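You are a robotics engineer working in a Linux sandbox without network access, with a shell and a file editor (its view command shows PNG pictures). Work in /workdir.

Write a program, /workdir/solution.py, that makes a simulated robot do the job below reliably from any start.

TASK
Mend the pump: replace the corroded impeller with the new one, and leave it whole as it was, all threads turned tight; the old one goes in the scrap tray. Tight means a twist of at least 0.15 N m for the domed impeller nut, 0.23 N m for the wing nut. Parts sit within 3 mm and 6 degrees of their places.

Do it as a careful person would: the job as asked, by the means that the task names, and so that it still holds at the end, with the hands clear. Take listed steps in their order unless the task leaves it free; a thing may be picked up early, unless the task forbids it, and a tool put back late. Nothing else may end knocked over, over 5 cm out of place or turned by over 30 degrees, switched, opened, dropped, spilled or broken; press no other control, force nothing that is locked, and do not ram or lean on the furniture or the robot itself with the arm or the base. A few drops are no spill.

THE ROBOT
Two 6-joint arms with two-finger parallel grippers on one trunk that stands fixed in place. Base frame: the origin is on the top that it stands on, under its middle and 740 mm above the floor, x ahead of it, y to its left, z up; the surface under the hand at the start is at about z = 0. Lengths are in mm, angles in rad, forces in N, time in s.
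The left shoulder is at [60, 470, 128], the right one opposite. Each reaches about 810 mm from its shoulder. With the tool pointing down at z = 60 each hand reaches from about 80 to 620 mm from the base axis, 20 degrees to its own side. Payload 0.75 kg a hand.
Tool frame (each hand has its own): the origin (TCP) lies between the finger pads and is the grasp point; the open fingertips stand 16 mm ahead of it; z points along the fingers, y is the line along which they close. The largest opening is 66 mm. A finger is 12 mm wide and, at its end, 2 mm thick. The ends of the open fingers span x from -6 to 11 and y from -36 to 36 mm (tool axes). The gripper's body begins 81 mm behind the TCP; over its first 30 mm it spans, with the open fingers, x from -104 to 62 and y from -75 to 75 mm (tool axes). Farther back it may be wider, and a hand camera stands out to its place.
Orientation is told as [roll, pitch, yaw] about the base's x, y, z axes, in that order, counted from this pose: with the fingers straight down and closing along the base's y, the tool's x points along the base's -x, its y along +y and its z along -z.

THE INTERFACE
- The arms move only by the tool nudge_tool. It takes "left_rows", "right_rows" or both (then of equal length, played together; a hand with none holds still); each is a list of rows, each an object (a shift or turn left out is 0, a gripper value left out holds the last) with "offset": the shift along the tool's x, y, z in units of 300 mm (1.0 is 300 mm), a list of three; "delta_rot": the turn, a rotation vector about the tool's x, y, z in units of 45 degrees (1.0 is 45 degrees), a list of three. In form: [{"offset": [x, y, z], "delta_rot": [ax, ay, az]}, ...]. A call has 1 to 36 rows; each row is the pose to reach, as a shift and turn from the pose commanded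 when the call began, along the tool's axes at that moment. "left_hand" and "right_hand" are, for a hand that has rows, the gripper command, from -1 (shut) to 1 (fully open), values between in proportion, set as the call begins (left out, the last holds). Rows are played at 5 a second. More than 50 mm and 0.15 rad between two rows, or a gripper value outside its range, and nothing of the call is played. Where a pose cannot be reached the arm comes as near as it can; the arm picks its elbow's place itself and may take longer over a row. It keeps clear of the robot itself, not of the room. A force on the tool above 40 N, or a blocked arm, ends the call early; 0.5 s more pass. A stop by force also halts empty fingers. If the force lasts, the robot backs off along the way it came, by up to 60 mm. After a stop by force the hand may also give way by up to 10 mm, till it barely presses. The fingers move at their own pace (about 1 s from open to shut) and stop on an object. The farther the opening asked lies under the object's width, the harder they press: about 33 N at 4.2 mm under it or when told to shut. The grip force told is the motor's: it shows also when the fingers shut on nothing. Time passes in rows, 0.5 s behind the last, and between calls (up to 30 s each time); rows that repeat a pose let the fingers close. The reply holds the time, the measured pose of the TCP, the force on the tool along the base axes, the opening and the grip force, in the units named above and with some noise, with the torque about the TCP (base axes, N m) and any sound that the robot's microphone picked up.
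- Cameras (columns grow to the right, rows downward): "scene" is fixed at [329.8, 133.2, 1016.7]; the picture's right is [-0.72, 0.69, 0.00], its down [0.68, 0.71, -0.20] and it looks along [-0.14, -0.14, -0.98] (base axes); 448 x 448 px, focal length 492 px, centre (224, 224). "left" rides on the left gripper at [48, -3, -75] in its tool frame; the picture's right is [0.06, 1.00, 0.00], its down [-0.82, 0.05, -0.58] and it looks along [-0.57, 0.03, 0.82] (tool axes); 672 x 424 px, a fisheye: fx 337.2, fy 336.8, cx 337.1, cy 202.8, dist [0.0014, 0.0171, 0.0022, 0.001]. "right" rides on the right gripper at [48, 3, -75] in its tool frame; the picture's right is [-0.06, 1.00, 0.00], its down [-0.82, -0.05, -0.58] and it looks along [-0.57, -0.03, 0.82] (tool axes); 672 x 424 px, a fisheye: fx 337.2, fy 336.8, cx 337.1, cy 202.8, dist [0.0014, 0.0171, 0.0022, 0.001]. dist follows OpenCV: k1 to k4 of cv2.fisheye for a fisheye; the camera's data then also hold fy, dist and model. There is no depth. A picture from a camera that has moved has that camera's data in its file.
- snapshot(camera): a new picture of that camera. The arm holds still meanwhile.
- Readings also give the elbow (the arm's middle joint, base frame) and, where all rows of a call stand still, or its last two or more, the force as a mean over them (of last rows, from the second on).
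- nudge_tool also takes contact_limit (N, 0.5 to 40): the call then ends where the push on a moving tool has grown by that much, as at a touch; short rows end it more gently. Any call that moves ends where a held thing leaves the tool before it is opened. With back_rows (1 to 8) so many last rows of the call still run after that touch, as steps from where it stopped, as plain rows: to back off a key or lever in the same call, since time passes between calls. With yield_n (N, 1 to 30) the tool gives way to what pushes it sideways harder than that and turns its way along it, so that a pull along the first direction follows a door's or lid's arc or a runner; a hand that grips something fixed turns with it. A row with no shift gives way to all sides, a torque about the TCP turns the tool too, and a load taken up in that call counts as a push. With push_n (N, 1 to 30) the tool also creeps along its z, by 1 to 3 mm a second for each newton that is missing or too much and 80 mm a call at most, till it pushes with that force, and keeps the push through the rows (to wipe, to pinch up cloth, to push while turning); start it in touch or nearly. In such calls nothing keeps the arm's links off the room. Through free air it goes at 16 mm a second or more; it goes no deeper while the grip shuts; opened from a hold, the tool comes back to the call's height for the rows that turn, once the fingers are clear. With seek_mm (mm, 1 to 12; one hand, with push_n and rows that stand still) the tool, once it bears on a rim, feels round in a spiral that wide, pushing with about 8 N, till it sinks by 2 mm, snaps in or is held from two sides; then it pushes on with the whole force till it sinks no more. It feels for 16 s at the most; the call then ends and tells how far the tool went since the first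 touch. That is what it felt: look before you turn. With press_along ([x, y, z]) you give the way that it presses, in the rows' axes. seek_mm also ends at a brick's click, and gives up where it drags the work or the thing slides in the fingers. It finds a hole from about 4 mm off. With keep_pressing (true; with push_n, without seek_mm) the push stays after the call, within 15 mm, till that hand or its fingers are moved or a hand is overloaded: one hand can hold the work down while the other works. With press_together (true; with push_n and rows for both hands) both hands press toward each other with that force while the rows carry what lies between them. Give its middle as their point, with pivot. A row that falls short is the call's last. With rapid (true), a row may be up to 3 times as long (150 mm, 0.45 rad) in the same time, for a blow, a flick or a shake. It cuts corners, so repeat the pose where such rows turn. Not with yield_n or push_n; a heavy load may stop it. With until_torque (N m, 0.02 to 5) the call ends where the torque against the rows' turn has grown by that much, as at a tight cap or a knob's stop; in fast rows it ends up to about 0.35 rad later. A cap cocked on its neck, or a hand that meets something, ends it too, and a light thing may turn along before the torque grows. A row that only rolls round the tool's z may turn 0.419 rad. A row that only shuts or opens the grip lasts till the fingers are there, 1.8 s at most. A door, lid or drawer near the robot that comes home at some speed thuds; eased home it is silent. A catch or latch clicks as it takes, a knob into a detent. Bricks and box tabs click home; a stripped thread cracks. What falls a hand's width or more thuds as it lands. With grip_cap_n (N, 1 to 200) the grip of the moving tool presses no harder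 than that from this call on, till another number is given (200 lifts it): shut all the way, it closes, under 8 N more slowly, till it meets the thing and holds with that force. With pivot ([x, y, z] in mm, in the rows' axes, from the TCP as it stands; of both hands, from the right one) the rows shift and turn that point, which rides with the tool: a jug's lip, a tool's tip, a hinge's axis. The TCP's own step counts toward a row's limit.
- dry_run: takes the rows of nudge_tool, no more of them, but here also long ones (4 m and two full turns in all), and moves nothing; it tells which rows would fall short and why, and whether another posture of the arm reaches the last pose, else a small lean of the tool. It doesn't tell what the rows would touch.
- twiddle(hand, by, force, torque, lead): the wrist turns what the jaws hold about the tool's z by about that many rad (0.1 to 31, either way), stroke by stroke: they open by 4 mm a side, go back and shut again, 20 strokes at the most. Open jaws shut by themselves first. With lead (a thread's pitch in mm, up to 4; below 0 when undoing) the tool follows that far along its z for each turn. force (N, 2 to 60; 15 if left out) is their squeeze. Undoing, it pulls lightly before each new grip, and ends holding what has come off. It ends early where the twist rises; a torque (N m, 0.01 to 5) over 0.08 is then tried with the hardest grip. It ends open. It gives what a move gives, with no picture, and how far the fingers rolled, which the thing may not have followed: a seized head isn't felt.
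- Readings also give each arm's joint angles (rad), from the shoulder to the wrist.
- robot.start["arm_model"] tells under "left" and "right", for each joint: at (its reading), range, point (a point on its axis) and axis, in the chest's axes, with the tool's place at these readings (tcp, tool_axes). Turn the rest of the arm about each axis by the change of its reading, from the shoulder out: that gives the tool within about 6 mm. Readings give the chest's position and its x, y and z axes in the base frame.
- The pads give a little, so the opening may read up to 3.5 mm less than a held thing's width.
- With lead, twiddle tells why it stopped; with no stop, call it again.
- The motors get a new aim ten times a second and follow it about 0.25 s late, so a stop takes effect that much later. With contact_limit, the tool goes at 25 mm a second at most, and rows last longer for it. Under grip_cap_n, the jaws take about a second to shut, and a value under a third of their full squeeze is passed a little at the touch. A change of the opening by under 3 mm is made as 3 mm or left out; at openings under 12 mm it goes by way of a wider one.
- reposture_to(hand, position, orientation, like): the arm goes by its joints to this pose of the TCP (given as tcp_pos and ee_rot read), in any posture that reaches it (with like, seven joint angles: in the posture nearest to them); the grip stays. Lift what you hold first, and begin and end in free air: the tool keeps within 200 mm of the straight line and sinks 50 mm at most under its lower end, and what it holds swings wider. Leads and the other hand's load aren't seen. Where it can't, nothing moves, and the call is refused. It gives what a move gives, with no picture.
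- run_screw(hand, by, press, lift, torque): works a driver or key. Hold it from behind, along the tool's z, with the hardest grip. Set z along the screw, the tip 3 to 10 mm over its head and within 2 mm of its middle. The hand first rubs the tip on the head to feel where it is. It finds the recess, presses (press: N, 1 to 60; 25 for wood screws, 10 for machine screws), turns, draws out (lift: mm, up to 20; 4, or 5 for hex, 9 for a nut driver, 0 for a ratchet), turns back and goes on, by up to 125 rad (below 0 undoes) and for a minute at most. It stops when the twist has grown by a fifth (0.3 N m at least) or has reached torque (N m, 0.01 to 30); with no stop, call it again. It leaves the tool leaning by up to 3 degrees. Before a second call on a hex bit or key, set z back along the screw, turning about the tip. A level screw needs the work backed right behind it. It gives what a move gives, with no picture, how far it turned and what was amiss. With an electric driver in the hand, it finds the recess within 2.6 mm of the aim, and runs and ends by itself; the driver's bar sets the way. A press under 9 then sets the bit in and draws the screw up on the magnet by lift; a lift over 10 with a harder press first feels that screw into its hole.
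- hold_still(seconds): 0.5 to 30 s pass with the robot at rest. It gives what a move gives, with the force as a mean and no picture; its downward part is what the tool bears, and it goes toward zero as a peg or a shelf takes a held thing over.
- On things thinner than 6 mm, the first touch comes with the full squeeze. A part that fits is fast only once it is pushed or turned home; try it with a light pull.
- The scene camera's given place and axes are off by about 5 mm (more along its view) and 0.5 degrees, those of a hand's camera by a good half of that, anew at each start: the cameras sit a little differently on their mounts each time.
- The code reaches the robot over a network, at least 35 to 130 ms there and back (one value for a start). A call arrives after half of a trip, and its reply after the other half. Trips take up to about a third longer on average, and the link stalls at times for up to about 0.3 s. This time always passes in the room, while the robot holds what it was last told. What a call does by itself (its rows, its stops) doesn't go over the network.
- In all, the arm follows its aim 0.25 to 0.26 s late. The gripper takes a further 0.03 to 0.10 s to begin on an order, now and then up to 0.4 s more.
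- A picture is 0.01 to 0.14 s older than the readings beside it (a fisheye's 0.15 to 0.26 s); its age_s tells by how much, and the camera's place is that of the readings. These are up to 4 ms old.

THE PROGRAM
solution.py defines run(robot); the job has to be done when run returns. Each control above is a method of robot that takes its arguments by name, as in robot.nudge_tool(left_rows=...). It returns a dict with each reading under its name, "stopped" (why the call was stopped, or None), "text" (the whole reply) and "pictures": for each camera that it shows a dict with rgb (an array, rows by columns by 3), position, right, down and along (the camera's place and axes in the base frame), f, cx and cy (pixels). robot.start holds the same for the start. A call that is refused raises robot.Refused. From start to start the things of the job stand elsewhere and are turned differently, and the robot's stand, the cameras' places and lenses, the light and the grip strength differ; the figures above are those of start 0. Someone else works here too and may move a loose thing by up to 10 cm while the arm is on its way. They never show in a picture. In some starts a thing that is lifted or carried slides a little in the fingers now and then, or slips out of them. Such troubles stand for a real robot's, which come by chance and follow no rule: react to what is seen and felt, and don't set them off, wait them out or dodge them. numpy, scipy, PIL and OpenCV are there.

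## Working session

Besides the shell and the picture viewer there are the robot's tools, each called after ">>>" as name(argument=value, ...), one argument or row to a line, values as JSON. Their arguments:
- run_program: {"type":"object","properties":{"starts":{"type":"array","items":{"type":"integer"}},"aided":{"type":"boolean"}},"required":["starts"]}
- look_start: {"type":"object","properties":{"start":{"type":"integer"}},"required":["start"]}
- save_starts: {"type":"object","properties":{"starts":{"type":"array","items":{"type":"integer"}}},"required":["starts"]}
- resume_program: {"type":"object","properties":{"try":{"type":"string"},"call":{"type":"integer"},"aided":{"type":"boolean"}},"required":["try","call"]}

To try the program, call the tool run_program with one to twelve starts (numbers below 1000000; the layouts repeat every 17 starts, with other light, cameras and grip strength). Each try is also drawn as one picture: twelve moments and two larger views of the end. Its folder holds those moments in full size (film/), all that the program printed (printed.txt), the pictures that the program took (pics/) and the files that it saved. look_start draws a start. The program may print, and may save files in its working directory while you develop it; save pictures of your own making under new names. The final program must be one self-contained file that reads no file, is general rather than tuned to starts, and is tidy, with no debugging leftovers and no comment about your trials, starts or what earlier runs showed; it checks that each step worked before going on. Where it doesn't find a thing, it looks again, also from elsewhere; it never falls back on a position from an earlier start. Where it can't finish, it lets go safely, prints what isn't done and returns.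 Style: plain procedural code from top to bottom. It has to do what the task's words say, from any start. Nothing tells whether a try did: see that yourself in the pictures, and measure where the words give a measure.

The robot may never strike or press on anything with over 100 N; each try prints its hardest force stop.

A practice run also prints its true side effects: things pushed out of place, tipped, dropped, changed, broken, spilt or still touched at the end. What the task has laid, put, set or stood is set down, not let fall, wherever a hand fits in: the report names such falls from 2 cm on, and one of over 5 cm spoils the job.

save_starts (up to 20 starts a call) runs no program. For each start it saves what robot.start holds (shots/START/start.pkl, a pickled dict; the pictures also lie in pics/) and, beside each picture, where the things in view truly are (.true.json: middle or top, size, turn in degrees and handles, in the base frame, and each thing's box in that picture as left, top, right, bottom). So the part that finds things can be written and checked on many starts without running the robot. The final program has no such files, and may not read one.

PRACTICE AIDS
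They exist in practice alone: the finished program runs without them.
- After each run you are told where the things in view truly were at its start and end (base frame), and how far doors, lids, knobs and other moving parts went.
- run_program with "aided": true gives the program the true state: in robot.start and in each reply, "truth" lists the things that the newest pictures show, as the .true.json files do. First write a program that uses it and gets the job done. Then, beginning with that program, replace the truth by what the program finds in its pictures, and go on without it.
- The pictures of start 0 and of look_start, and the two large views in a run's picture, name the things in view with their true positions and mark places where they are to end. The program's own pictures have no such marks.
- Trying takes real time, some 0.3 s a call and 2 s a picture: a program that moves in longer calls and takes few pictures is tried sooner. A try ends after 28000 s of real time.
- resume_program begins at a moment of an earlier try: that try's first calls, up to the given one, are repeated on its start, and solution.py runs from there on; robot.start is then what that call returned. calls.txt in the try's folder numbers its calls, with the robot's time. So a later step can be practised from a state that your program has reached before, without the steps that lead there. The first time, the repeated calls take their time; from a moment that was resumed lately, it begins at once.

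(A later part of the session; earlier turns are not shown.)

```bash
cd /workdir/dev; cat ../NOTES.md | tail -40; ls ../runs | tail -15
```

```text
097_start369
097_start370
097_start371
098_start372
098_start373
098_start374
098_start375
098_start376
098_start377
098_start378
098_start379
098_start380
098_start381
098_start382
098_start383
```

```bash
cd /workdir/dev; sed -n 268,412p main.py
```

```text
    return view


def impossible(pic, thing, T):
    """Whether a thing at T would be sunk in the bench, or is in truth the pump's own steel or seal, which look much like the parts."""
    p = np.r_[apply(inv(pump_pose()) @ T, thing.shape.middle), 1]
    rim = on_level(pic, project(pic, apply(inv(pic.pose) @ T, arc(O, 27.5, 0, 24)[:, :3])), 97)
    seal = thing.shape is IMPELLER and T[2, 2] < 0 and np.mean([33 < off_axis(point) < 44 for point in rim]) > 0.6
    return underside(thing, T) < -9 or seal or thing is S.dome and any((planes @ p).max() < 6 for planes in OPEN_PUMP)


def fit_coloured(pic, thing, poses, reach, spread, tries):
    """The best fit of a thing near these poses, scored by its colour too."""
    fit = fit_near(pic, thing.shape, poses, reach, spread, tries)
    bonus = min(0.3 * (contrast(pic, thing, fit.pose) - 0.6), 0.08) - impossible(pic, thing, fit.pose)
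    fit.score, fit.merit = fit.score + bonus, fit.merit + bonus * fit.count
    return fit


def fit_loose(pic, thing, poses, reach, shift, any_lean):
    """Fit a loose thing near these poses, leaving out what the pump hides; with `any_lean`, however it may lean on its neighbours."""
    view = SimpleNamespace(**vars(pic))
    if off_axis(poses[0][:3, 3]) > 12:
        view.blocks = pic.blocks + moved_solids(inv(pic.pose) @ pump_pose(), pump_shape().solids)
    fits = [fit_coloured(view, thing, list(same_rest), reach, [shift, shift, 3, 0.025, 0.025, 0.1], 5)
            for _, same_rest in groupby(poses, lambda T: T[2, :3].round(2).tolist())]
    flat = fit = max(fits, key=lambda f: f.merit)
    for size in (0.25, 0.5, 0.25, 0.12) if any_lean and not in_the_open(thing, fit.pose) else ():
        draws = S.dice.normal(0, 1, (max(80, len(poses)), 6)) * [2, 2, 4, size, size, size]
        poses = [poses[k % len(poses)] @ twist(x, thing.shape.middle) for k, x in enumerate(draws)]
        fit = max(fit, fit_coloured(view, thing, poses, reach, [5, 5, 5, 0.2, 0.2, 0.2], 10), key=lambda f: f.merit)
        poses = [fit.pose]
    return fit if fit.merit > 1.2 * flat.merit + 2 else flat


def ruled_out(thing, p):
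    """Whether the thing has twice been sought at the point p in vain."""
    return sum(norm(p[:2] - q[:2]) < 20 for q in thing.tried) > 1


def find(thing, pics, near=None, within=np.inf):
    """Find a thing on the bench or on top of the pump by its colour and outline, so far at most from the point `near`."""
    barred = cKDTree(np.vstack([S.clutter[S.clutter[:, 2] > 90], S.robot_bulk[S.robot_bulk[:, 2] < 40]])[:, :2])
    best, most = None, -np.inf
    for pic in pics:
        pic = without_others(pic, thing)
        for top in (0,) if thing.T is None else (0, 100, 112, 126):
            for p in blobs(pic, coloured(pic, thing.colour), thing.area, top + thing.shape.middle[2]):
                away = 0 if near is None else norm(p[:2] - near[:2])
                possible = off_axis(p) < 70 if top else off_axis(p) > thing.room and barred.query(p[:2])[0] > 9
                if possible and away < within and not ruled_out(thing, p):
                    fit = fit_loose(pic, thing, lying_at(thing, p, 0.22), int(0.3 * thing.room), 8, False)
                    if fit.score > thing.faint - 0.08 and fit.count > 40 and fit.merit - 0.05 * away > most:
                        best, most = fit, fit.merit - 0.05 * away
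    if best:
        thing.T = settled(best.pose, thing)
    return best is not None


def see_loose(pic, thing, wide=False):
    """Fit a thing near where it is thought to lie; with `wide`, whichever way it lies."""
    pic = without_others(pic, thing)
    fit = fit_loose(pic, thing, [thing.T], 24, 4, False)
    if wide:
        other = fit_loose(pic, thing, lying_at(thing, middle(thing), 0.18) + propped(thing), 52, 4, True)
        fit = other if other.merit > fit.merit + 5 or fit.score < thing.faint else fit
    if fit.score < thing.faint or fit.count < 50:
        return False
    thing.T = settled(keyed_side(pic, fit.pose) if thing is S.new else fit.pose, thing)
    if wide and thing is S.casing:
        thing.T = marked_side([pic], thing.T)
    return True


def look(hand):
    """A picture from a hand, which also shows anew how its load sits in the fingers."""
    pic, part = snapshot(hand), load(hand)
    if part:
        slides = [twist(np.array([0, 0, dz, 0, a, 0]), np.array([3, 0, PAD])) for dz in (0, 4, 10) for a in (-0.3, -0.12, 0, 0.12, 0.3)]
        fits = [fit_near(pic, part.shape, [pic.tool @ part.held], 12, [2, 2, 2, 0.02, 0.02, 0.06], 2),
                fit_near(pic, part.shape, [pic.tool @ slide @ part.held for slide in slides], 30, [4, 4, 4, 0.1, 0.1, 0.1], 5)]
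        for fit in sorted(fits, key=lambda f: -f.merit - 8 * (f is fits[0])):
            held = inv(pic.tool) @ fit.pose
            if fit.score > part.faint and abs(held[1, 2]) < 0.1 and abs(apply(held, [0, 0, part.pinch])[1]) < 2.5:
                part.held = inv(pic.tool) @ keyed_side(pic, fit.pose) if part is S.new else held
                break
        pic.blocks += moved_solids(inv(pic.mount) @ part.held, part.shape.solids)
    return pic


# ---------------------------------------------------------------- room to move

def shoulder(hand):
    return apply(S.chest, S.arms[hand].points[1])


def bearing(hand, p):
    d = p[:2] - shoulder(hand)[:2]
    return np.arctan2(d[1], d[0])


def wrist(hand, T):
    return apply(T @ inv(S.arms[hand].tool), S.arms[hand].points[4])


def posture(hand, T):
    """How much of the arm's length a pose of the tool takes, and how far it bends the wrist."""
    arm = S.arms[hand]
    upper, fore = norm(arm.points[2] - arm.points[1]), norm(arm.points[4] - arm.points[2])
    d = wrist(hand, T) - shoulder(hand)
    slope = np.arcsin(d[2] / norm(d)) - np.arccos(np.clip((fore ** 2 + d @ d - upper ** 2) / (2 * fore * norm(d)), -1, 1))
    return norm(d) / (upper + fore), np.arccos(np.r_[d[:2] / norm(d[:2]) * np.cos(slope), np.sin(slope)] @ T[:3, 2])


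def robot_bulk():
    """The trunk's foot and leaning mast, and the feet of the arms."""
    mast = [arc((-15 - 0.322 * (z - 137), 0), 22, z, 12)[:, :3] for z in range(137, 480, 15)]
    feet = [(*shoulder(hand)[:2], r, top) for hand in HANDS for r, top in ((105, 30), (60, 170))]
    return np.vstack([bulk((0, 0, 45, 110), (-5, 0, 30, 140), *feet), *mast])


def map_bench(pics):
    """Note what else stands on the bench: where no picture shows it bare. The wider a thing's foot, the taller it is taken to be."""
    cells = grid(-300, 560, -520, 521)
    taken = np.ones(cells.shape[:2], bool)
    for pic in pics:
        bare, shown = look_up(pic, cv2.erode(coloured(pic, 'bare'), np.ones((5, 5))), cells.reshape(-1, 3))
        taken &= ~(shown & (bare > 0)).reshape(taken.shape)
    S.clutter = np.zeros((0, 3))
    taken &= cKDTree(obstacles()[:, :2]).query(cells[..., :2])[0] > 22
    taken = cv2.morphologyEx(cv2.morphologyEx(np.uint8(taken), cv2.MORPH_OPEN, np.ones((3, 3))), cv2.MORPH_CLOSE, np.ones((7, 7)))
    cells[..., 2] = np.minimum(15 + 19 * cv2.distanceTransform(taken, cv2.DIST_L2, 3), 270)
    S.clutter = cells[taken > 0]


def obstacles(*leave_out, pump=True):
    placed = [apply(where(thing), thing.bulk) for thing in S.things
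              if thing not in leave_out and not thing.hand and not thing.lost and (pump or not thing.mounted)]
    return np.vstack([S.robot_bulk, S.clutter, *placed] + ([apply(pump_pose(), MOTOR_BULK)] if pump else []))


def hand_boxes(opening, between):
    """The hand as boxes (x, y either way and z, each from and to); the fingers leave a gap of `between`."""
    side, inner = opening / 2, max(between / 2, 0)
    return np.array([[-4.5, 10.3, inner, side + 6, 8, 16.3], [-8.5, 12.5, inner, side + 10.5, -3, 8], [-17, 18, inner, side + 20, -28, -3],
```

```bash
cd /workdir/dev; sed -n 700,1010p main.py
```

```text
    for thing in (S.tray, S.new):
        thing.lost = not find(thing, pics)
    map_bench(pics)
    if S.tray.lost:
        hunt(S.tray)
    if S.new.lost or not inspect(S.new):
        hunt(S.new)


# ---------------------------------------------------------------- picking and placing

def over_seat(part, T):
    return norm(T[:2, 3] - seat(part)[:2, 3]) < 5


def underside(part, T):
    return apply(T, part.bulk if part is S.casing else part.shape.edges[:, :3])[:, 2].min()


def surroundings(part, T):
    """What the hand has to keep clear of when the part is at T."""
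    points = obstacles(part, pump=not over_seat(part, T))
    return points[points[:, 2] > underside(part, T) + 2]


def askew(part, held):
    """Whether a part sits in the fingers so that it cannot be fitted: too steeply, or a nut off the wrist's axis."""
    if part.threaded:
        return held[2, 2] > -np.cos(0.08) or abs(held[0, 3]) > 2.9 or held[2, 3] > PAD + part.pinch + 7
    return held[2, 2] > -np.cos(0.45)


def spread_for(part, width):
    return min(66, max(part.opening, width + 14))


def targets(part, held, spot):
    """Poses for a part that sits so in the fingers, each with its cost. With no spot, they are on its seat.
    On a spot, upright is best, then a lean from which it rocks upright, then any other way that it can lie."""
    yaws = np.arange(12) * PI / 6
    if spot is None:
        return [] if askew(part, held) else [(0, swung(seat(part), yaw)) for yaw in (yaws if part.threaded else [0])]
    out = []
    for rest in part.rests:
        for tip in {0.0} | {side * tip for tip in (part.tips if rest is part.rests[0] else part.tips[:2]) for side in (-1, 1)}:
            T = rest @ frame(R=rot(tip * held[1, :3]))
            T[:3, 3] -= [*apply(T, part.shape.middle)[:2], underside(part, T)]
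            if upward_wrist(T @ inv(held)):
                out += [(25 * (1 - rest[2, 2]) + 8 * abs(tip), upright(spot, yaw) @ T) for yaw in yaws]
    return sorted(out, key=lambda target: target[0])


def best_target(part, hand, held, width, spot, turned_from, limit=np.inf):
    """Of the part's targets, the one that suits the hand best, with its cost; None if none costs less than the limit."""
    points, walls, best = surroundings(part, seat(part) if spot is None else frame(spot)), tall_clutter(), None
    for cost, T in targets(part, held, spot):
        pose = T @ inv(held)
        if cost < limit:
            cost += unease(hand, pose, spread_for(part, width), points, walls) + 0.1 * abs(wrap(heading(pose) - turned_from))
            if cost < limit and within_reach(hand, pose) and within_reach(hand, backed(pose, 55)):
                limit, best = cost, T
    return best, limit


def rough_holds(part, T):
    """Holds that take a nut by its middle however it lies, only to get it into the open."""
    out = []
    for yaw in np.arange(24) * PI / 12:
        P = apply(upright([0, 0, 0], -yaw) @ T, part.shape.edges[:, :3])
        centre = upright([0, 0, 0], yaw) @ frame([P[:, 0].mean(), (P[:, 1].min() + P[:, 1].max()) / 2, P[:, 2].min()])
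        out += [SimpleNamespace(T=inv(T) @ centre @ grasp(7.5, 3, 0, tilt), width=np.ptp(P[:, 1]), leeway=30, cost=10 + S.dice.random())
                for tilt in np.arange(-5, 7) * 0.15]
    return out


def plan(part, hand, spot, rough=False):
    """The hold that best suits the part both where it is and at its target, with its cost; None if there is none."""
    source, walls = where(part), tall_clutter()
    if abs(underside(part, source)) < 4:
        source = raised(source, -underside(part, source))
    points = surroundings(part, source)
    ways = [(unease(hand, source @ hold.T, spread_for(part, hold.width), points, walls) + hold.cost, hold)
            for hold in (rough_holds(part, source) if rough else part.holds) if spot is not None or not askew(part, inv(hold.T))]
    best, least = None, np.inf
    for cost, hold in sorted(ways, key=lambda way: way[0]):
        pose = source @ hold.T
        if cost < least:
            target, more = best_target(part, hand, inv(hold.T), hold.width, spot, heading(pose), least - cost)
            if target is not None and within_reach(hand, pose) and within_reach(hand, backed(pose, 55)):
                best, least = hold, cost + more
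    return best, least


def target_now(part, spot):
    """The best target for the part as it is now held."""
    return best_target(part, part.hand, part.held, S.now[part.hand + '_width'], spot, heading(tool(part.hand)))[0]


def shut_on(hand, width, under=2.5, over=2.5):
    found = S.arms[hand].grip = relax(hand, 5, opening=0)[hand + '_width']
    if not max(width - under, 6) < found < width + over:
        raise Mishap(f'the fingers closed to {found} mm instead of {width}')


def lose(part, why):
    part.T, part.hand, part.mounted, part.lost = where(part), None, False, True
    raise Mishap(f'the {part.name} {why}')


def check_load(hand):
    """Tell from the opening whether the hand still holds its load as it took it. A wing nut may be left hanging by its wings."""
    part, arm, width = load(hand), S.arms[hand], S.now[hand + '_width']
    if part and width < max(arm.grip - 4, 2):
        if part.shape is not WING_NUT or not 2 < width < 6:
            lose(part, 'has slipped out of the fingers')
        part.held, arm.grip = raised(part.held, 8), width
        raise Mishap(f'the {part.name} hangs by its wings')


def take_over(part, hand, T):
    """Note that the hand now carries the part, which stands at T."""
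    part.hand, part.held, part.mounted, part.lost, part.tried = hand, inv(tool(hand)) @ T, False, False, []
    check_load(hand)
    weigh_anew(hand, part)
    look(hand)


def weigh_anew(hand, part):
    """A load changes how far the arm droops and sags."""
    change = 0.008 if part is S.casing else 0.003
    S.arms[hand].doubt[1:5, 0, 0] += change ** 2
    own = 14 * HANDS.index(hand) + 6
    S.P[own:own + 2, own:own + 2] += (change / 4) ** 2 * np.eye(2)


def take(part, hand, hold):
    """Pick a part up or pull it off the pump."""
    for away in (34 if part.mounted else 50, 16):
        T = where(part)
        travel(hand, backed(T @ hold.T, away), spread_for(part, hold.width))
        pic = look(hand)
        if part.mounted:
            see_pump(pic)
        elif not see_loose(pic, part, wide=part.threaded and away > 16):
            part.lost = True
            raise Mishap(f'the {part.name} is not where it was')
        turned = gap(T, where(part))[3:]
        if norm(turned) > 0.5 or part.threaded and norm(turned[:2]) > 0.12:
            raise Mishap(f'the {part.name} lies otherwise than it seemed')
    T = where(part)
    move(hand, T @ hold.T, 6)
    trim(hand, T @ hold.T, 1.0)
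    part.lost = not part.mounted
    shut_on(hand, hold.width, hold.leeway)
    take_over(part, hand, T)
    start = tool(hand)
    if over_seat(part, T):
        move(hand, raised(start, 50 if part is S.casing else 36), 4, free=False)
    else:
        move(hand, raised(backed(start, 40), 5), 12)
    if tool(hand)[2, 3] < start[2, 3] + (38 if part is S.casing else 20):
        raise Mishap('it does not come away')


def urge(hand, start, step):
    """Send the hand up or down by a step, and farther while it neither moves nor feels a force; whether it has moved."""
    z = tool(hand)[2, 3]
    for share in (1, 1.6, 2.2):
        force = move(hand, at_height(start, z + share * step), 2.5, free=False)[hand + '_wrist_force'][2]
        if (tool(hand)[2, 3] - z) / step > 0.33:
            return True
        if force * np.sign(step) < -6.5:
            break
    return False


def press(hand, step):
    """Lower the hand in short steps, so that it never presses hard, until it goes no farther."""
    start = tool(hand)
    for _ in range(14):
        if not urge(hand, start, -step):
            return


def release(part):
    """Let go of a part that stands on something, and draw back."""
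    hand = part.hand
    relax(hand, 2)
    part.T, part.hand = settled(where(part), part), None
    relax(hand, 4, opening=spread_for(part, S.now[hand + '_width']))
    weigh_anew(hand, part)
    move(hand, backed(tool(hand), 32), 10)


def hover(part, T, above):
    held = part.held
    travel(part.hand, raised(T, above) @ inv(held))
    pic = look(part.hand)
    if norm(gap(held, part.held)[3:]) > 0.3:
        raise Mishap(f'the {part.name} has slid in the fingers')
    return pic


def set_down(part, T):
    """Stand the held part at T, by touch, and see that it stands there."""
    hand = part.hand
    hover(part, T, 14)
    move(hand, raised(T, 4) @ inv(part.held), 6)
    press(hand, 4.5)
    if abs(where(part)[2, 3] - T[2, 3]) > 6:
        raise Mishap('it does not come to stand')
    release(part)
    if not see_loose(look(hand), part, wide=T[2, 2] < 0.995):
        hunt(part)


def put_aside(part, hands):
    """Set the held part down on a free piece of bench that these hands can reach."""
    T = target_now(part, free_spot(part, hands))
    if T is None:
        raise Failed(f'the {part.name} cannot be set down')
    bare, taken = shows(hover(part, T, 60), 'bare', bulk((*T[:2, 3], part.room - 12, 0)))
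    if bare < 0.7 and len(taken) > 8:
        S.clutter = np.vstack([S.clutter, taken + [0, 0, 40]])
        raise Mishap('its place on the bench is taken')
    set_down(part, T)


def plan_aside(part, hand, taker, rough):
    """The plan by which this hand can take the part to a free piece of bench that the taker reaches too."""
    try:
        return plan(part, hand, free_spot(part, {hand, taker}), rough)
    except Failed:
        return None, np.inf


def plan_drag(part):
    """The hand, its pose with the shut fingertips on the part's middle, and the shift that best draws the part into the open."""
    p, edges = middle(part), apply(part.T, part.shape.edges[:, :3])
    p[2] = edges[np.argsort(norm(edges[:, :2] - p[:2], axis=1))[:len(edges) // 4], 2].max()
    points, walls = obstacles(part, *[nut for nut in (*S.wings, S.dome) if not nut.mounted]), tall_clutter()
    fences = surroundings(part, part.T)
    fences, spot, shifts = cKDTree(fences[fences[:, 2] < p[2] + 15, :2]), free_spot(part, [S.main]), []
    for shift in arc(O, 70, 0, 24)[:, :3]:
        room = fences.query(p[:2] + np.outer(np.linspace(0, 1, 8), shift[:2]))[0]
        if room.min() > room[0] - 5 and room[-1] > room[0] + 10:
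            shifts.append((norm(p + shift - spot) / 40 - np.minimum(room, 70).mean() / 5, shift))
    poses = [(hand, downward(p, yaw) @ frame(R=rot([0, tilt, 0])) @ frame([-3.5, 0, -16.3]))
             for hand in HANDS for yaw in np.arange(24) * PI / 12 for tilt in np.arange(-5, 6) * 0.2]
    best, least = None, np.inf
    for cost, hand, T in sorted(((unease(hand, T, 0, points, walls), hand, T) for hand, T in poses), key=lambda option: option[0])[:60]:
        for more, shift in shifts:
            if cost + more < least and all(clearance(frame(s * shift) @ T, 0, points) > 2 for s in np.linspace(0, 1, 6)):
                if all(within_reach(hand, pose) for pose in (T, backed(T, 40), frame(shift) @ T)):
                    best, least = (hand, T, shift), cost + more
    if best is None:
        lose(part, 'lies where no hand can get at it')
    return best


def drag_out(part):
    """Draw a part that cannot be gripped where it lies away from its neighbours."""
    (hand, T, shift), p = plan_drag(part), middle(part)
    travel(hand, backed(T, 30), 0)
    see_loose(look(hand), part)
    T = frame(middle(part) - p) @ T
    move(hand, backed(T, 5), 6)
    part.T, part.lost = frame(shift) @ part.T, True
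    move(hand, raised(T, -7), 3, free=False)
    move(hand, frame(shift) @ raised(T, -7), 5, free=False)
    move(hand, backed(tool(hand), 40), 5, free=False)


def fetch(part, spot, hands=HANDS):
    """Get the part into one of these hands so that it can be brought to the spot or, with none, to its seat,
    by way of the bench if need be; gives its pose there."""
    taker = S.main if S.main in hands else hands[0]
    for tries in range(12):
        if part.hand:
            target = target_now(part, spot) if part.hand in hands else None
            if target is not None:
                return target
            put_aside(part, {part.hand, taker})
        if part.lost:
            hunt(part)
        if part.mounted and part.threaded:
            unscrew(part)
            continue
        ways = [(hand, *plan(part, hand, spot)) for hand in hands]
        for rough in (False, True)[:1 + part.threaded]:
            if not any(hold for _, hold, _ in ways):
                ways = [(hand, *plan_aside(part, hand, taker, rough)) for hand in HANDS]
        hand, hold, _ = min(ways, key=lambda way: way[2] + (way[0] != taker) * (1 + 8 * tries))
        if hold is None:
            drag_out(part)
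            continue
        hold.cost += 2
        take(part, hand, hold)
        hold.cost -= 2
    raise Failed(f'the {part.name} cannot be brought to its place')


def line_up(part, goal, z):
    """Bring the held part over its seat, its foot at the height z; goal(z) gives the tool's pose by what is known so far."""
    hand, seen = part.hand, False
    if part is S.casing:
        aside = (shoulder(hand) - pump_pose()[:3, 3]) * [1, 1, 0]
        travel(hand, frame(135 * aside / norm(aside)) @ goal(z + 18))
        seen = see_pump(look(hand))
    for above in (12, 3):
        travel(hand, goal(z + above))
```

```bash
cd /workdir/dev; sed -n 1010,1310p main.py
```

```text
        travel(hand, goal(z + above))
        seen = see_pump(look(hand)) or seen
        if askew(part, part.held):
            raise Mishap(f'the {part.name} has slid in the fingers')
    if not seen:
        raise Mishap('the pump cannot be made out')
    move(hand, goal(z), 4)
    trim(hand, goal(z), 2.5, part.held[:3, 3])


# ---------------------------------------------------------------- threads

def nut_pose(part, yaw):
    return downward(apply(where(part), [0, 0, part.pinch + PAD]), yaw)


def see_wings(pic, part, turns):
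    """Find which way a wing nut on its stud is turned, of about these turns from how it was thought to be."""
    fit = fit_near(pic, part.shape, [swung(where(part), a) for a in turns], 12, [1.5, 1.5, 2, 0.015, 0.015, 0.1])
    if fit.score < 0.35:
        raise Mishap('its wings cannot be made out')
    part.turn = heading(fit.pose) - heading(seat(part))
    return heading(fit.pose)


def sweep(part, wings=None):
    """The lower yaw of a half turn over a nut that the wrist can make, as near along its wings as may be."""
    hand, points = S.main, obstacles(pump=False)
    ways = [(yaw, 0) for yaw in np.arange(24) * PI / 12] if wings is None else [
        (wings + k * PI + off, off) for k in (0, 1) for off in np.arange(-4, 5) * 0.06]
    options = []
    for low, off in ways:
        wound = abs(wrap(S.arms[hand].q[5] - spin(hand) * (low + PI / 2 - heading(tool(hand)))))
        room = min(clearance(downward(apply(seat(part), [0, 0, 19]), low + a), part.opening, points) for a in np.linspace(0, PI, 7))
        options.append((100 * (wound + PI / 2 > 2.95) + 0.01 * (30 - room) ** 2 + 3 * abs(off) + 0.3 * wound, low))
    return min(options)[1]


def regrip(part, low, angle):
    """Open, roll to this angle of the sweep, centre the hand on the nut if it has strayed, and shut."""
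    hand = S.main
    roll(hand, wrap(heading(tool(hand)) - low - PI / 2) + PI / 2 - angle, wait=3, opening=part.opening)
    goal = nut_pose(part, low + angle)
    if norm(apply(tool(hand), [0, 0, PAD]) - apply(goal, [0, 0, PAD])) > 1.5:
        trim(hand, goal, 1.0)
    shut_on(hand, part.width, over=8)


def lag(part, low):
    """How far a wing nut's wings have strayed from the ends of the sweep."""
    return 0.0 if part is S.dome else np.clip(wrap(heading(where(part)) - low, PI), -0.1, 0.1)


def stroke(part, angle, step=0.39, **options):
    """Turn the gripped nut along its thread; gives the twist felt at the end."""
    before = heading(tool(S.main))
    reply = roll(S.main, angle, PITCH, step, **options)
    if reply[S.main + '_width'] < 10:
        raise Mishap('the fingers slid off the nut')
    part.left -= angle
    part.turn += heading(tool(S.main)) - before
    return reply[S.main + '_torque'][2] * np.sign(angle)


def comes_away(hand):
    """Pull lightly: whether the gripped nut follows."""
    free = urge(hand, tool(hand), 3)
    if not free:
        relax(hand)
    return free


def unscrew(part):
    """Take a nut off its thread; it ends in the hand."""
    hand, winged = S.main, part is not S.dome
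    travel(hand, raised(nut_pose(part, bearing(hand, seat(part)[:3, 3]) + 0.6), 45), part.opening)
    pic = look(hand)
    see_pump(pic)
    if part.left > THREAD - 2 * PI and not back_on_pump(pic, part):
        lose(part, 'is no longer on its thread')
    low = sweep(part, see_wings(pic, part, np.arange(0, PI, 0.18)) if winged else None)
    travel(hand, raised(nut_pose(part, low), 28))
    if not see_pump(look(hand)):
        raise Mishap('the pump cannot be made out')
    move(hand, nut_pose(part, low), 7)
    trim(hand, nut_pose(part, low), 1.0)
    if winged:
        shut_on(hand, part.width)
        stroke(part, -1.2, 0.12)
        angle = wrap(see_wings(look(hand), part, np.arange(-5, 2) * 0.14) - low - 1, PI) + 1
        regrip(part, low, np.clip(angle, 0, 1.5))
        stroke(part, np.clip(angle, 0, 1.5) - PI)
        part.left -= 1.2 - angle
    else:
        for tries in range(10):
            regrip(part, low, 0)
            if stroke(part, -0.36) < 0.13 and tries:
                break
            part.left -= 0.2
    while part.left < THREAD + 8 * PI:
        regrip(part, low, 0)
        stroke(part, lag(part, low) - PI)
        if part.left > THREAD - 1 and comes_away(hand):
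            move(hand, raised(tool(hand), 10), 3, free=False)
            return take_over(part, hand, tool(hand) @ inv(grasp(part.pinch, 0, heading(tool(hand)) - heading(where(part)))))
    raise Failed(f'the {part.name} does not come off')


def run_down(part, low, step, rise):
    """Turn a nut in, in these steps near its seat, until the twist has risen by so much; gives the twist of the free thread."""
    idle, angle = [], 0.0
    while part.left > -3 * PI:
        if angle < 0.05:
            regrip(part, low, PI)
            angle = PI + lag(part, low)
        turn = min(angle, max(part.left - 0.5, step))
        twist_felt = stroke(part, turn, until_torque=0.35) if turn > step else stroke(part, turn, step)
        angle -= turn
        if len(idle) > 2 and twist_felt > np.median(idle) + rise:
            if part.left > 2 * PI:
                raise Mishap('it binds before its seat')
            return np.median(idle)
        if turn > step:
            idle.append(twist_felt)
    raise Mishap('it does not come to bear')


def tighten_dome(part, low, idle):
    """The round nut slips in the fingers, so it gets their full twist in short strokes, each from a new grip."""
    firm = 0
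    for tries in range(10):
        regrip(part, low, 1.0)
        firm += stroke(part, 0.36) > idle + 0.16
        if firm >= 3 and tries >= 3:
            return
    if not firm:
        print('The domed nut slips in the fingers and may not be tight enough.')


# ---------------------------------------------------------------- the job

def lay_aside(part):
    if part.lost:
        hunt(part)
    if part.mounted or part.hand or not in_the_open(part, part.T):
        fetch(part, free_spot(part, [S.main]), [S.main])
        put_aside(part, [S.main])


def over_the_wall(hand, goal):
    """Come down beside the tray and go in level to the goal, so that the load never hangs high over it."""
    start, points = tool(hand), obstacles()
    shifts = loop(corners(-107, 107, -97, 97), 0, 7)[:, :3] @ S.tray.T[:3, :3].T
    beside = [frame(shift) @ goal for shift in shifts] * bool(norm(gap(start, goal)[:2]) > 90)
    for T in sorted(beside, key=lambda T: norm(gap(start, T)[:2])):
        down = off_axis(T[:3, 3]) > 112 and way_to(hand, T)
        across = down and route(hand, goal, 25, T, down[-1])
        if across and clear_way(hand, down[-1:] + across[:2], points):
            travel(hand, T)
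            return move(hand, goal, 25)


def check_tray(pic):
    if shows(pic, 'bare', arc(S.tray.T[:2, 3], 55, 4, 60)[:, :3])[0] > 0.25:
        S.tray.lost = True
        raise Mishap('the tray is not where it was')


def scrap(part):
    """Set the part down in the tray, and see that it lies there."""
    if S.tray.lost:
        hunt(S.tray)
    floor = np.array([*S.tray.T[:2, 3], 4])
    hand = min(HANDS, key=lambda hand: norm(shoulder(hand) - floor))
    T = fetch(part, floor, [hand])
    over_the_wall(hand, raised(T, 41) @ inv(part.held))
    check_tray(hover(part, T, 38))
    set_down(part, T)
    check_tray(look(hand))
    if (np.abs(apply(inv(S.tray.T), middle(part))[:2]) > [55, 45]).any():
        raise Mishap('it has missed the tray')


def push_on(part):
    """Slide the impeller over its key, or the casing over its studs, down to the seat."""
    fetch(part, None)
    hand = part.hand
    for x, y, turn in ((0, 0, 0), (0, 0, 0), (0.7, 0, 0.06), (-0.7, 0, -0.06), (0, 0.7, -0.12), (0, -0.7, 0.12)):
        offset = upright([x, y, 0], turn if part is S.new else 0.1 * turn)
        goal = lambda z: at_height(seat(part), z) @ offset @ inv(part.held)
        line_up(part, goal, STUD_TOP + 4)
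        if part is S.new:
            move(hand, goal(129), 4)
            trim(hand, goal(129), 2.5, part.held[:3, 3])
        press(hand, 7)
        look(hand)
        if where(part)[2, 3] < part.seat[2] + 4.5:
            break
        move(hand, at_height(tool(hand), goal(STUD_TOP + 10)[2, 3]), 4, free=False)
    else:
        put_aside(part, {hand, S.main})
        part.lost = True
        raise Mishap('it does not go down to its seat')
    release(part)
    if not seen_seated(part, hand):
        part.lost = True
        raise Mishap('it does not sit on its seat')


def screw_on(part):
    """Start a nut on its thread, run it down and tighten it."""
    hand = S.main
    fetch(part, None, [hand])
    low = sweep(part)
    for x, y in ((0, 0), (0, 0), (0.8, 0), (-0.8, 0), (0, 0.8), (0, -0.8)):
        goal = lambda z: downward([*seat(part)[:2, 3], z], low + PI) @ frame([x, y, 0] - part.held[:3, 3])
        line_up(part, goal, STUD_TOP + 4)
        press(hand, 5)
        roll(hand, PI, PITCH, 0.2)
        relax(hand)
        if not comes_away(hand):
            break
        move(hand, raised(tool(hand), 14), 4, free=False)
    else:
        put_aside(part, [hand])
        part.lost = True
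        raise Mishap('it does not catch the thread')
    part.turn = heading(where(part)) - heading(seat(part))
    part.hand, part.mounted, part.left = None, True, THREAD - PI
    if part is S.dome:
        tighten_dome(part, low, run_down(part, low, 0.4, 0.12))
    else:
        run_down(part, low, 0.12, 0.36)
    part.left = 0.0
    relax(hand, 4, opening=part.opening)
    move(hand, raised(tool(hand), 32), 10)
    if not seen_seated(part, hand):
        raise Mishap('it does not sit on its seat')
    part.left = 0.0


def back_off():
    """After a mishap: open the empty hands and rise clear. A load that is stuck fast is let go."""
    for hand in HANDS:
        part, z = load(hand), tool(hand)[2, 3]
        rise = min(50, level(part) - z)
        if rise > 5:
            if not part:
                relax(hand, 4, opening=max(41, S.now[hand + '_width'] + 12))
            force = move(hand, raised(tool(hand), rise), 6, free=False)[hand + '_wrist_force'][2]
            if part and force < -15 and tool(hand)[2, 3] < z + rise / 2:
                relax(hand, 2)
                lose(part, 'is stuck')


def persist(step, *arguments):
    """Do a step, over again after each mishap."""
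    for tries in range(12):
        try:
            if tries:
                back_off()
            return step(*arguments)
        except (Mishap, ValueError, S.robot.Refused) as mishap:
            print(f'Mishap: {mishap}.')
    raise Failed('it went wrong too often')


def clear_away():
    """Set down whatever is still held and take both hands out of the way."""
    for hand in HANDS:
        if load(hand):
            put_aside(load(hand), [hand])
    back_off()
    for hand in HANDS:
        travel(hand, home(hand))


def run(robot):
    wake(robot)
    list_things()
    steps = [('find the pump, the new impeller and the scrap tray', survey)]
    steps += [(f'take the {part.name} off', lay_aside, part) for part in (*S.wings, S.casing, S.dome)]
    steps += [('put the corroded impeller in the scrap tray', scrap, S.old), ('fit the new impeller', push_on, S.new),
              ('screw the domed nut on', screw_on, S.dome), ('put the casing back', push_on, S.casing)]
    steps += [('screw a wing nut on', screw_on, nut) for nut in S.wings]
    try:
        while steps:
            persist(*steps[0][1:])
            steps.pop(0)
            S.scenes[1:] = [persist(overview)]
        print('The pump is mended.')
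    except Exception as trouble:
        print(f'Stopped: {trouble}. Not done: ' + '; '.join(step[0] for step in steps) + '.')
        try:
            persist(clear_away)
        except Exception:
            print('The hands could not be taken clear.')
```

```bash
cd /workdir/dev; cat core.py | sed -n 1,360p
```

```text
"""Mend the pump: swap the corroded impeller for the new one and close the pump again."""
from itertools import groupby
from types import SimpleNamespace

import cv2
import numpy as np
from numpy.linalg import inv, norm
from scipy.spatial import ConvexHull, cKDTree
from scipy.spatial.transform import Rotation

PI = np.pi
HANDS = ('left', 'right')
DOWN = np.diag([-1.0, 1.0, -1.0])
O = (0, 0)
JOINTS = [0, 1, 3, 4, 5, 6]
FRICTION = np.array([4.2, 8.0, 8.0, 3.0, 2.5, 4.0]) * 1e-3
S = SimpleNamespace()


class Failed(Exception):
    """A step that could not be done."""


class Mishap(Exception):
    """Something went wrong that another try may mend."""


# ---------------------------------------------------------------- poses

def rot(v):
    return cv2.Rodrigues(np.array(v, float))[0]


def rotvec(R):
    return Rotation.from_matrix(R).as_rotvec()


def frame(p=(0, 0, 0), R=np.eye(3)):
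    T = np.eye(4)
    T[:3, :3], T[:3, 3] = R, p
    return T


def upright(p, yaw=0.0):
    return frame(p, rot([0, 0, yaw]))


def downward(p, yaw=0.0):
    return frame(p, rot([0, 0, yaw]) @ DOWN)


def apply(T, P):
    return np.asarray(P, float) @ T[:3, :3].T + T[:3, 3]


def squared(M):
    u, _, v = np.linalg.svd(M)
    return u @ v


def twist(x, c=np.zeros(3)):
    """Shift x[:3] and turn x[3:] about the point c."""
    R = rot(x[3:])
    return frame(c - R @ c + x[:3], R)


def untwist(T, c=np.zeros(3)):
    return np.r_[apply(T, c) - c, rotvec(T[:3, :3])]


def gap(T, goal):
    """The shift and turn from T to the goal, in the base's axes."""
    return np.r_[goal[:3, 3] - T[:3, 3], rotvec(goal[:3, :3] @ T[:3, :3].T)]


def wrap(a, period=2 * PI):
    return (a + period / 2) % period - period / 2


def heading(T):
    """Yaw of a frame, upright or downward, taken from its y axis."""
    return np.arctan2(-T[0, 1], T[1, 1])


def lean(T):
    return np.arccos(np.clip(T[2, 2], -1, 1))


def raised(T, dz):
    return frame([0, 0, dz]) @ T


def backed(T, d):
    return T @ frame([0, 0, -d])


def at_height(T, z):
    return raised(T, z - T[2, 3])


def swung(T, yaw):
    """The pose turned about the vertical through its origin."""
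    return frame(T[:3, 3], rot([0, 0, yaw]) @ T[:3, :3])


# ---------------------------------------------------------------- shapes
# An outline is an array of points with their tangents; a solid is a set of bounding planes.

def arc(c, r, z, n, a0=0.0, a1=2 * PI):
    a = a0 + (a1 - a0) * (np.arange(n) + 0.5) / n
    return np.c_[c[0] + r * np.cos(a), c[1] + r * np.sin(a), np.full(n, z), -np.sin(a), np.cos(a), np.zeros(n)]


def line(a, b, n):
    a, b = np.array(a, float), np.array(b, float)
    return np.c_[a + np.outer((np.arange(n) + 0.5) / n, b - a), np.tile((b - a) / norm(b - a), (n, 1))]


def chain(points, n):
    return np.vstack([line(a, b, n) for a, b in zip(points, points[1:])])


def loop(xy, z, n):
    return np.vstack([line([*xy[i - 1], z], [*xy[i], z], n) for i in range(len(xy))])


def corners(x0, x1, y0, y1):
    return np.array([[x0, y0], [x1, y0], [x1, y1], [x0, y1]], float)


def lozenge(z, big=43.2, small=11.2):
    b = np.arccos((big - small) / STUD)
    c, s = np.cos(b), np.sin(b)
    half = np.vstack([arc((STUD, 0), small, z, 10, -b, b), line([STUD + small * c, small * s, z], [big * c, big * s, z], 20),
                      arc((0, 0), big, z, 22, b, PI - b), line([-big * c, big * s, z], [-STUD - small * c, small * s, z], 20)])
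    return np.vstack([half, half * [-1, -1, 1, -1, -1, 1]])


def solid(P, grow=-0.5):
    planes = np.unique(np.round(ConvexHull(np.array(P, float)).equations, 4), axis=0)
    planes[:, 3] -= grow
    return planes


def prism(xy, z0, z1, grow=-0.5):
    return solid([[p[0], p[1], z] for p in xy for z in (z0, z1)], grow)


def drum(c, r, z0, z1, grow=-0.5):
    return prism(arc(c, r, 0, 20), z0, z1, grow)


def moved_edges(T, M):
    return np.c_[apply(T, M[:, :3]), M[:, 3:] @ T[:3, :3].T]


def repeated(M, n):
    """An outline n times round the z axis."""
    return np.vstack([moved_edges(upright([0, 0, 0], 2 * PI * k / n), M) for k in range(n)])


def moved_solids(T, solids):
    back = inv(T)
    return [planes @ back for planes in solids]


def hidden(P, eye, solids):
    """Which of the points P a solid hides from the eye."""
    out = np.zeros(len(P), bool)
    for planes in solids:
        a, b = P @ planes[:, :3].T + planes[:, 3], eye @ planes[:, :3].T + planes[:, 3]
        t = a / np.where(a == b, 1e-9, a - b)
        enter = np.where((a > 0) & (b <= 0), t, 0).max(1)
        leave = np.where((a <= 0) & (b > 0), t, 1).min(1)
        out |= (enter < leave) & ~((a > 0) & (b > 0)).any(1)
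    return out


def shape(edges, solids=(), posts=(), middle=(0, 0, 0), flutes=np.zeros((0, 6))):
    """A thing's edges, what of it blocks the view, its round posts (x, y, radius, foot, top), and flutes of which only the direction shows."""
    return SimpleNamespace(edges=np.vstack(edges), solids=list(solids), posts=list(posts), middle=np.array(middle, float), flutes=flutes)


def joined(*placed):
    """Several shapes, each with its pose, as one."""
    return shape([moved_edges(T, s.edges) for s, T in placed],
                 [p for s, T in placed for p in moved_solids(T, s.solids)],
                 [(*apply(T, [x, y, 0])[:2], r, z0 + T[2, 3], z1 + T[2, 3]) for s, T in placed for x, y, r, z0, z1 in s.posts],
                 apply(placed[0][1], placed[0][0].middle))


def finger_edges(width):
    out = []
    for s in (-1, 1):
        y = s * width / 2
        out += [line([8.3, y, 16.3], [-1.25, y, 16.3], 14)[1:-1], line([-1.25, y, 16.3], [-19.67, y + s * 5.12, -35], 30),
                line([8.5, y + s * 2.03, 16.3], [15.77, y + s * 17.99, -20], 24)]
    return shape(out)


def finger_solids(width, grow=1.0):
    front = [(8.5, 0, 16.3), (-1.3, 0, 16.3), (8.5, 2, 16.3), (-1.3, 2, 16.3), (-24, 6, -47), (-24, 29, -47), (21, 29, -47), (21, 6, -47)]
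    root = [(x, d, z) for x, z in ((-24, -47), (21, -47), (30, -55), (30, -81), (-24, -81)) for d in (6, 33)]
    return [solid([(x, s * (width / 2 + d), z) for x, d, z in part], grow) for s in (-1, 1) for part in (front, root)]


# ---------------------------------------------------------------- pictures

def project(pic, P):
    """Pixels of points given in the camera's axes."""
    P = np.atleast_2d(P)
    if pic.dist is None:
        return P[:, :2] / np.maximum(P[:, 2:], 1e-3) * pic.f + pic.centre
    r = np.hypot(P[:, 0], P[:, 1]) + 1e-9
    a = np.arctan2(r, P[:, 2])
    return P[:, :2] * (a * np.polyval(pic.dist, a * a) / r)[:, None] * pic.f + pic.centre


def sight(pic, uv):
    """Unit rays of pixels, in the camera's axes."""
    m = (np.atleast_2d(uv) - pic.centre) / pic.f
    if pic.dist is None:
        return np.c_[m, np.ones(len(m))] / np.sqrt(1 + (m * m).sum(1))[:, None]
    a = r = norm(m, axis=1) + 1e-9
    for _ in range(8):
        a = r / np.polyval(pic.dist, a * a)
    return np.c_[m * (np.sin(a) / r)[:, None], np.cos(a)]


def on_level(pic, uv, z):
    """Where the rays of pixels meet the height z."""
    d = sight(pic, uv) @ pic.pose[:3, :3].T
    return pic.pose[:3, 3] + d * ((z - pic.pose[2, 3]) / np.minimum(d[:, 2], -1e-3))[:, None]


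def in_picture(pic, uv, margin=3):
    return ((uv > margin) & (uv < np.array(pic.rgb.shape[1::-1]) - 1 - margin)).all(1)


def picture(raw, hand=None):
    pic = SimpleNamespace(rgb=np.asarray(raw['rgb']), hand=hand, centre=np.array([raw['cx'], raw['cy']]),
                          blocks=[], grain=None, tints=None)
    pic.f = np.array([raw['f'], raw.get('fy', raw['f'])])
    pic.dist = np.r_[np.array(raw['dist'])[::-1], 1.0] if 'dist' in raw else None
    pic.pose = pic.told = frame(raw['position'], squared(np.array([raw['right'], raw['down'], raw['along']]).T))
    pic.tones = cv2.GaussianBlur(16 * np.sqrt(pic.rgb.astype(np.float32) + 4), (0, 0), 0.7)
    if hand:
        pic.q, pic.width = S.arms[hand].q, S.now[hand + '_width']
        place_camera(pic)
    return pic


def place_camera(pic):
    """Give a hand's picture its camera pose by the present calibration."""
    pic.pose = camera_pose(pic, S.x)
    pic.mount = mount(pic.hand, S.x)
    pic.tool = pic.pose @ inv(pic.mount)
    pic.blocks = moved_solids(inv(pic.mount), finger_solids(pic.width))


def snapshot(camera):
    raw = S.robot.snapshot(camera=camera)['pictures'][camera]
    return picture(raw, camera if camera in HANDS else None)


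def outline(eye, thing):
    """A thing's edges, with the flanks of its round posts as the eye sees them."""
    parts = [thing.edges]
    for x, y, r, z0, z1 in thing.posts:
        d = eye[:2] - [x, y]
        if norm(d) > 1.3 * r:
            for a in np.arctan2(d[1], d[0]) + np.array([-1, 1]) * np.arccos(r / norm(d)):
                p = [x + r * np.cos(a), y + r * np.sin(a)]
                parts.append(line([*p, z0], [*p, z1], 8))
    return np.vstack(parts)


def facing_flutes(eye, thing):
    P = thing.flutes[:, :3]
    return thing.flutes[((eye - P) * P)[:, :2].sum(1) > 0.7 * norm(eye - P, axis=1) * norm(P[:, :2], axis=1)]


def in_view(pic, T, thing, lines=outline):
    """The lines of a thing at T (in the camera's axes) that this picture can show."""
    eye = inv(T)[:3, 3]
    M = lines(eye, thing)
    if not len(M):
        return M
    uv, _, stretch = drawn(pic, T, M)
    M = M[in_picture(pic, uv) & (stretch * norm(M[:, :3] - eye, axis=1) > 0.25 * pic.f[0])]
    return M[~hidden(M[:, :3], eye, thing.solids + moved_solids(inv(T), pic.blocks))]


def drawn(pic, T, M):
    """Pixels, normals and pixels per millimetre of an outline."""
    P = apply(T, M[:, :3])
    uv = project(pic, P)
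    t = (project(pic, P + 0.1 * M[:, 3:] @ T[:3, :3].T) - uv) * 10
    stretch = norm(t, axis=1) + 1e-9
    return uv, np.c_[-t[:, 1], t[:, 0]] / stretch[:, None], stretch


def grain(pic):
    """The direction of the picture's edges at each pixel, as a vector at twice their angle."""
    if pic.grain is None:
        gx, gy = (cv2.Sobel(pic.tones, cv2.CV_32F, *d) / 8 for d in ((1, 0), (0, 1)))
        a, b, c = (gx * gx).sum(2), (gx * gy).sum(2), (gy * gy).sum(2)
        pic.grain = cv2.GaussianBlur(np.dstack([a - c, 2 * b]) / (a + c + 30)[..., None], (0, 0), 1.2)
    return pic.grain


def strokes(pic, T, M):
    """The pixels of some lines, each with the grain that it should have."""
    uv, n, _ = drawn(pic, T, M)
    return zip(np.round(uv).astype(int), np.float32([n[:, 0] ** 2 - n[:, 1] ** 2, 2 * n[:, 0] * n[:, 1]]).T)


def nearest_edges(pic, uv, n, sigma):
    """Distance along each normal to the likeliest edge, and a weight for it."""
    reach = int(2.5 * sigma + 2)
    s = np.arange(-reach, reach + 0.1, 0.5)
    cut = 0
    for side in (-1.5, 0, 1.5):
        q = (uv[:, None] + s[None, :, None] * n[:, None] + side * (n[:, ::-1] * [1, -1])[:, None]).astype(np.float32)
        cut = cut + cv2.remap(pic.tones, q[..., 0], q[..., 1], cv2.INTER_LINEAR, borderMode=cv2.BORDER_REPLICATE) / 3
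    s, m = s[2:-2], norm(cut[:, 4:] - cut[:, :-4], axis=2) / 2
    mid = m[:, 1:-1]
    merit = np.where((mid >= m[:, :-2]) & (mid > m[:, 2:]) & (mid > 2.5), np.sqrt(mid) * np.exp(-0.5 * (s[1:-1] / sigma) ** 2), 0)
    i, j = np.arange(len(uv)), merit.argmax(1) + 1
    a, b, c = m[i, j - 1], m[i, j], m[i, j + 1]
    weight = np.where(merit.max(1) > 0, np.minimum(b / 12, 1), 0)
    return np.where(weight > 0, s[j] + 0.25 * (a - c) / np.minimum(a - 2 * b + c, -1e-6), 0), weight


def refine(pic, T, thing, spread, sigmas=(3, 2, 1.5, 1, 1, 1), about=None):
    """Fit the pose T (in the camera's axes) of a thing to the picture's edges; spread is its doubt about the pose `about`."""
    c = thing.middle
    prior = inv(np.diag(np.square(spread)) if np.ndim(spread) == 1 else spread)
    back = inv(T if about is None else about)
    steps = np.diag([1e-2] * 3 + [1e-4] * 3)
    for sigma in sigmas:
        M = in_view(pic, T, thing)
        if len(M) < 12:
            return SimpleNamespace(T=T, score=0.0, count=0, merit=0.0)
        uv, n, _ = drawn(pic, T, M)
        off, weight = nearest_edges(pic, uv, n, sigma)
        J = np.array([((project(pic, apply(T @ twist(e, c), M[:, :3])) - uv) * n).sum(1) / e.sum() for e in steps]).T
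        x0, x = untwist(back @ T, c), np.zeros(6)
        for _ in range(5):
            w = 0.5 * weight / (1 + ((off - J @ x) / (0.5 * sigma)) ** 2) / sigma ** 2
            info = J.T @ (J * w[:, None])
            x = np.linalg.solve(info + prior, J.T @ (w * off) - prior @ x0)
        T = T @ twist(x, c)
    distinct = np.unique(np.round(uv * norm(apply(T, c)) / pic.f[0]), axis=0, return_index=True)[1]
    match = (np.sqrt(weight) * np.exp(-0.5 * ((off - J @ x) / 0.7) ** 2))[distinct].sum()
    match += 0.6 * sum(grain(pic)[v, u] @ way for (u, v), way in strokes(pic, T, in_view(pic, T, thing, facing_flutes)))
    return SimpleNamespace(T=T, score=match / len(distinct), count=len(M), merit=match - 0.25 * len(distinct), info=info, edges=M)


def best_shifts(pic, T, thing, reach, keep=1):
```

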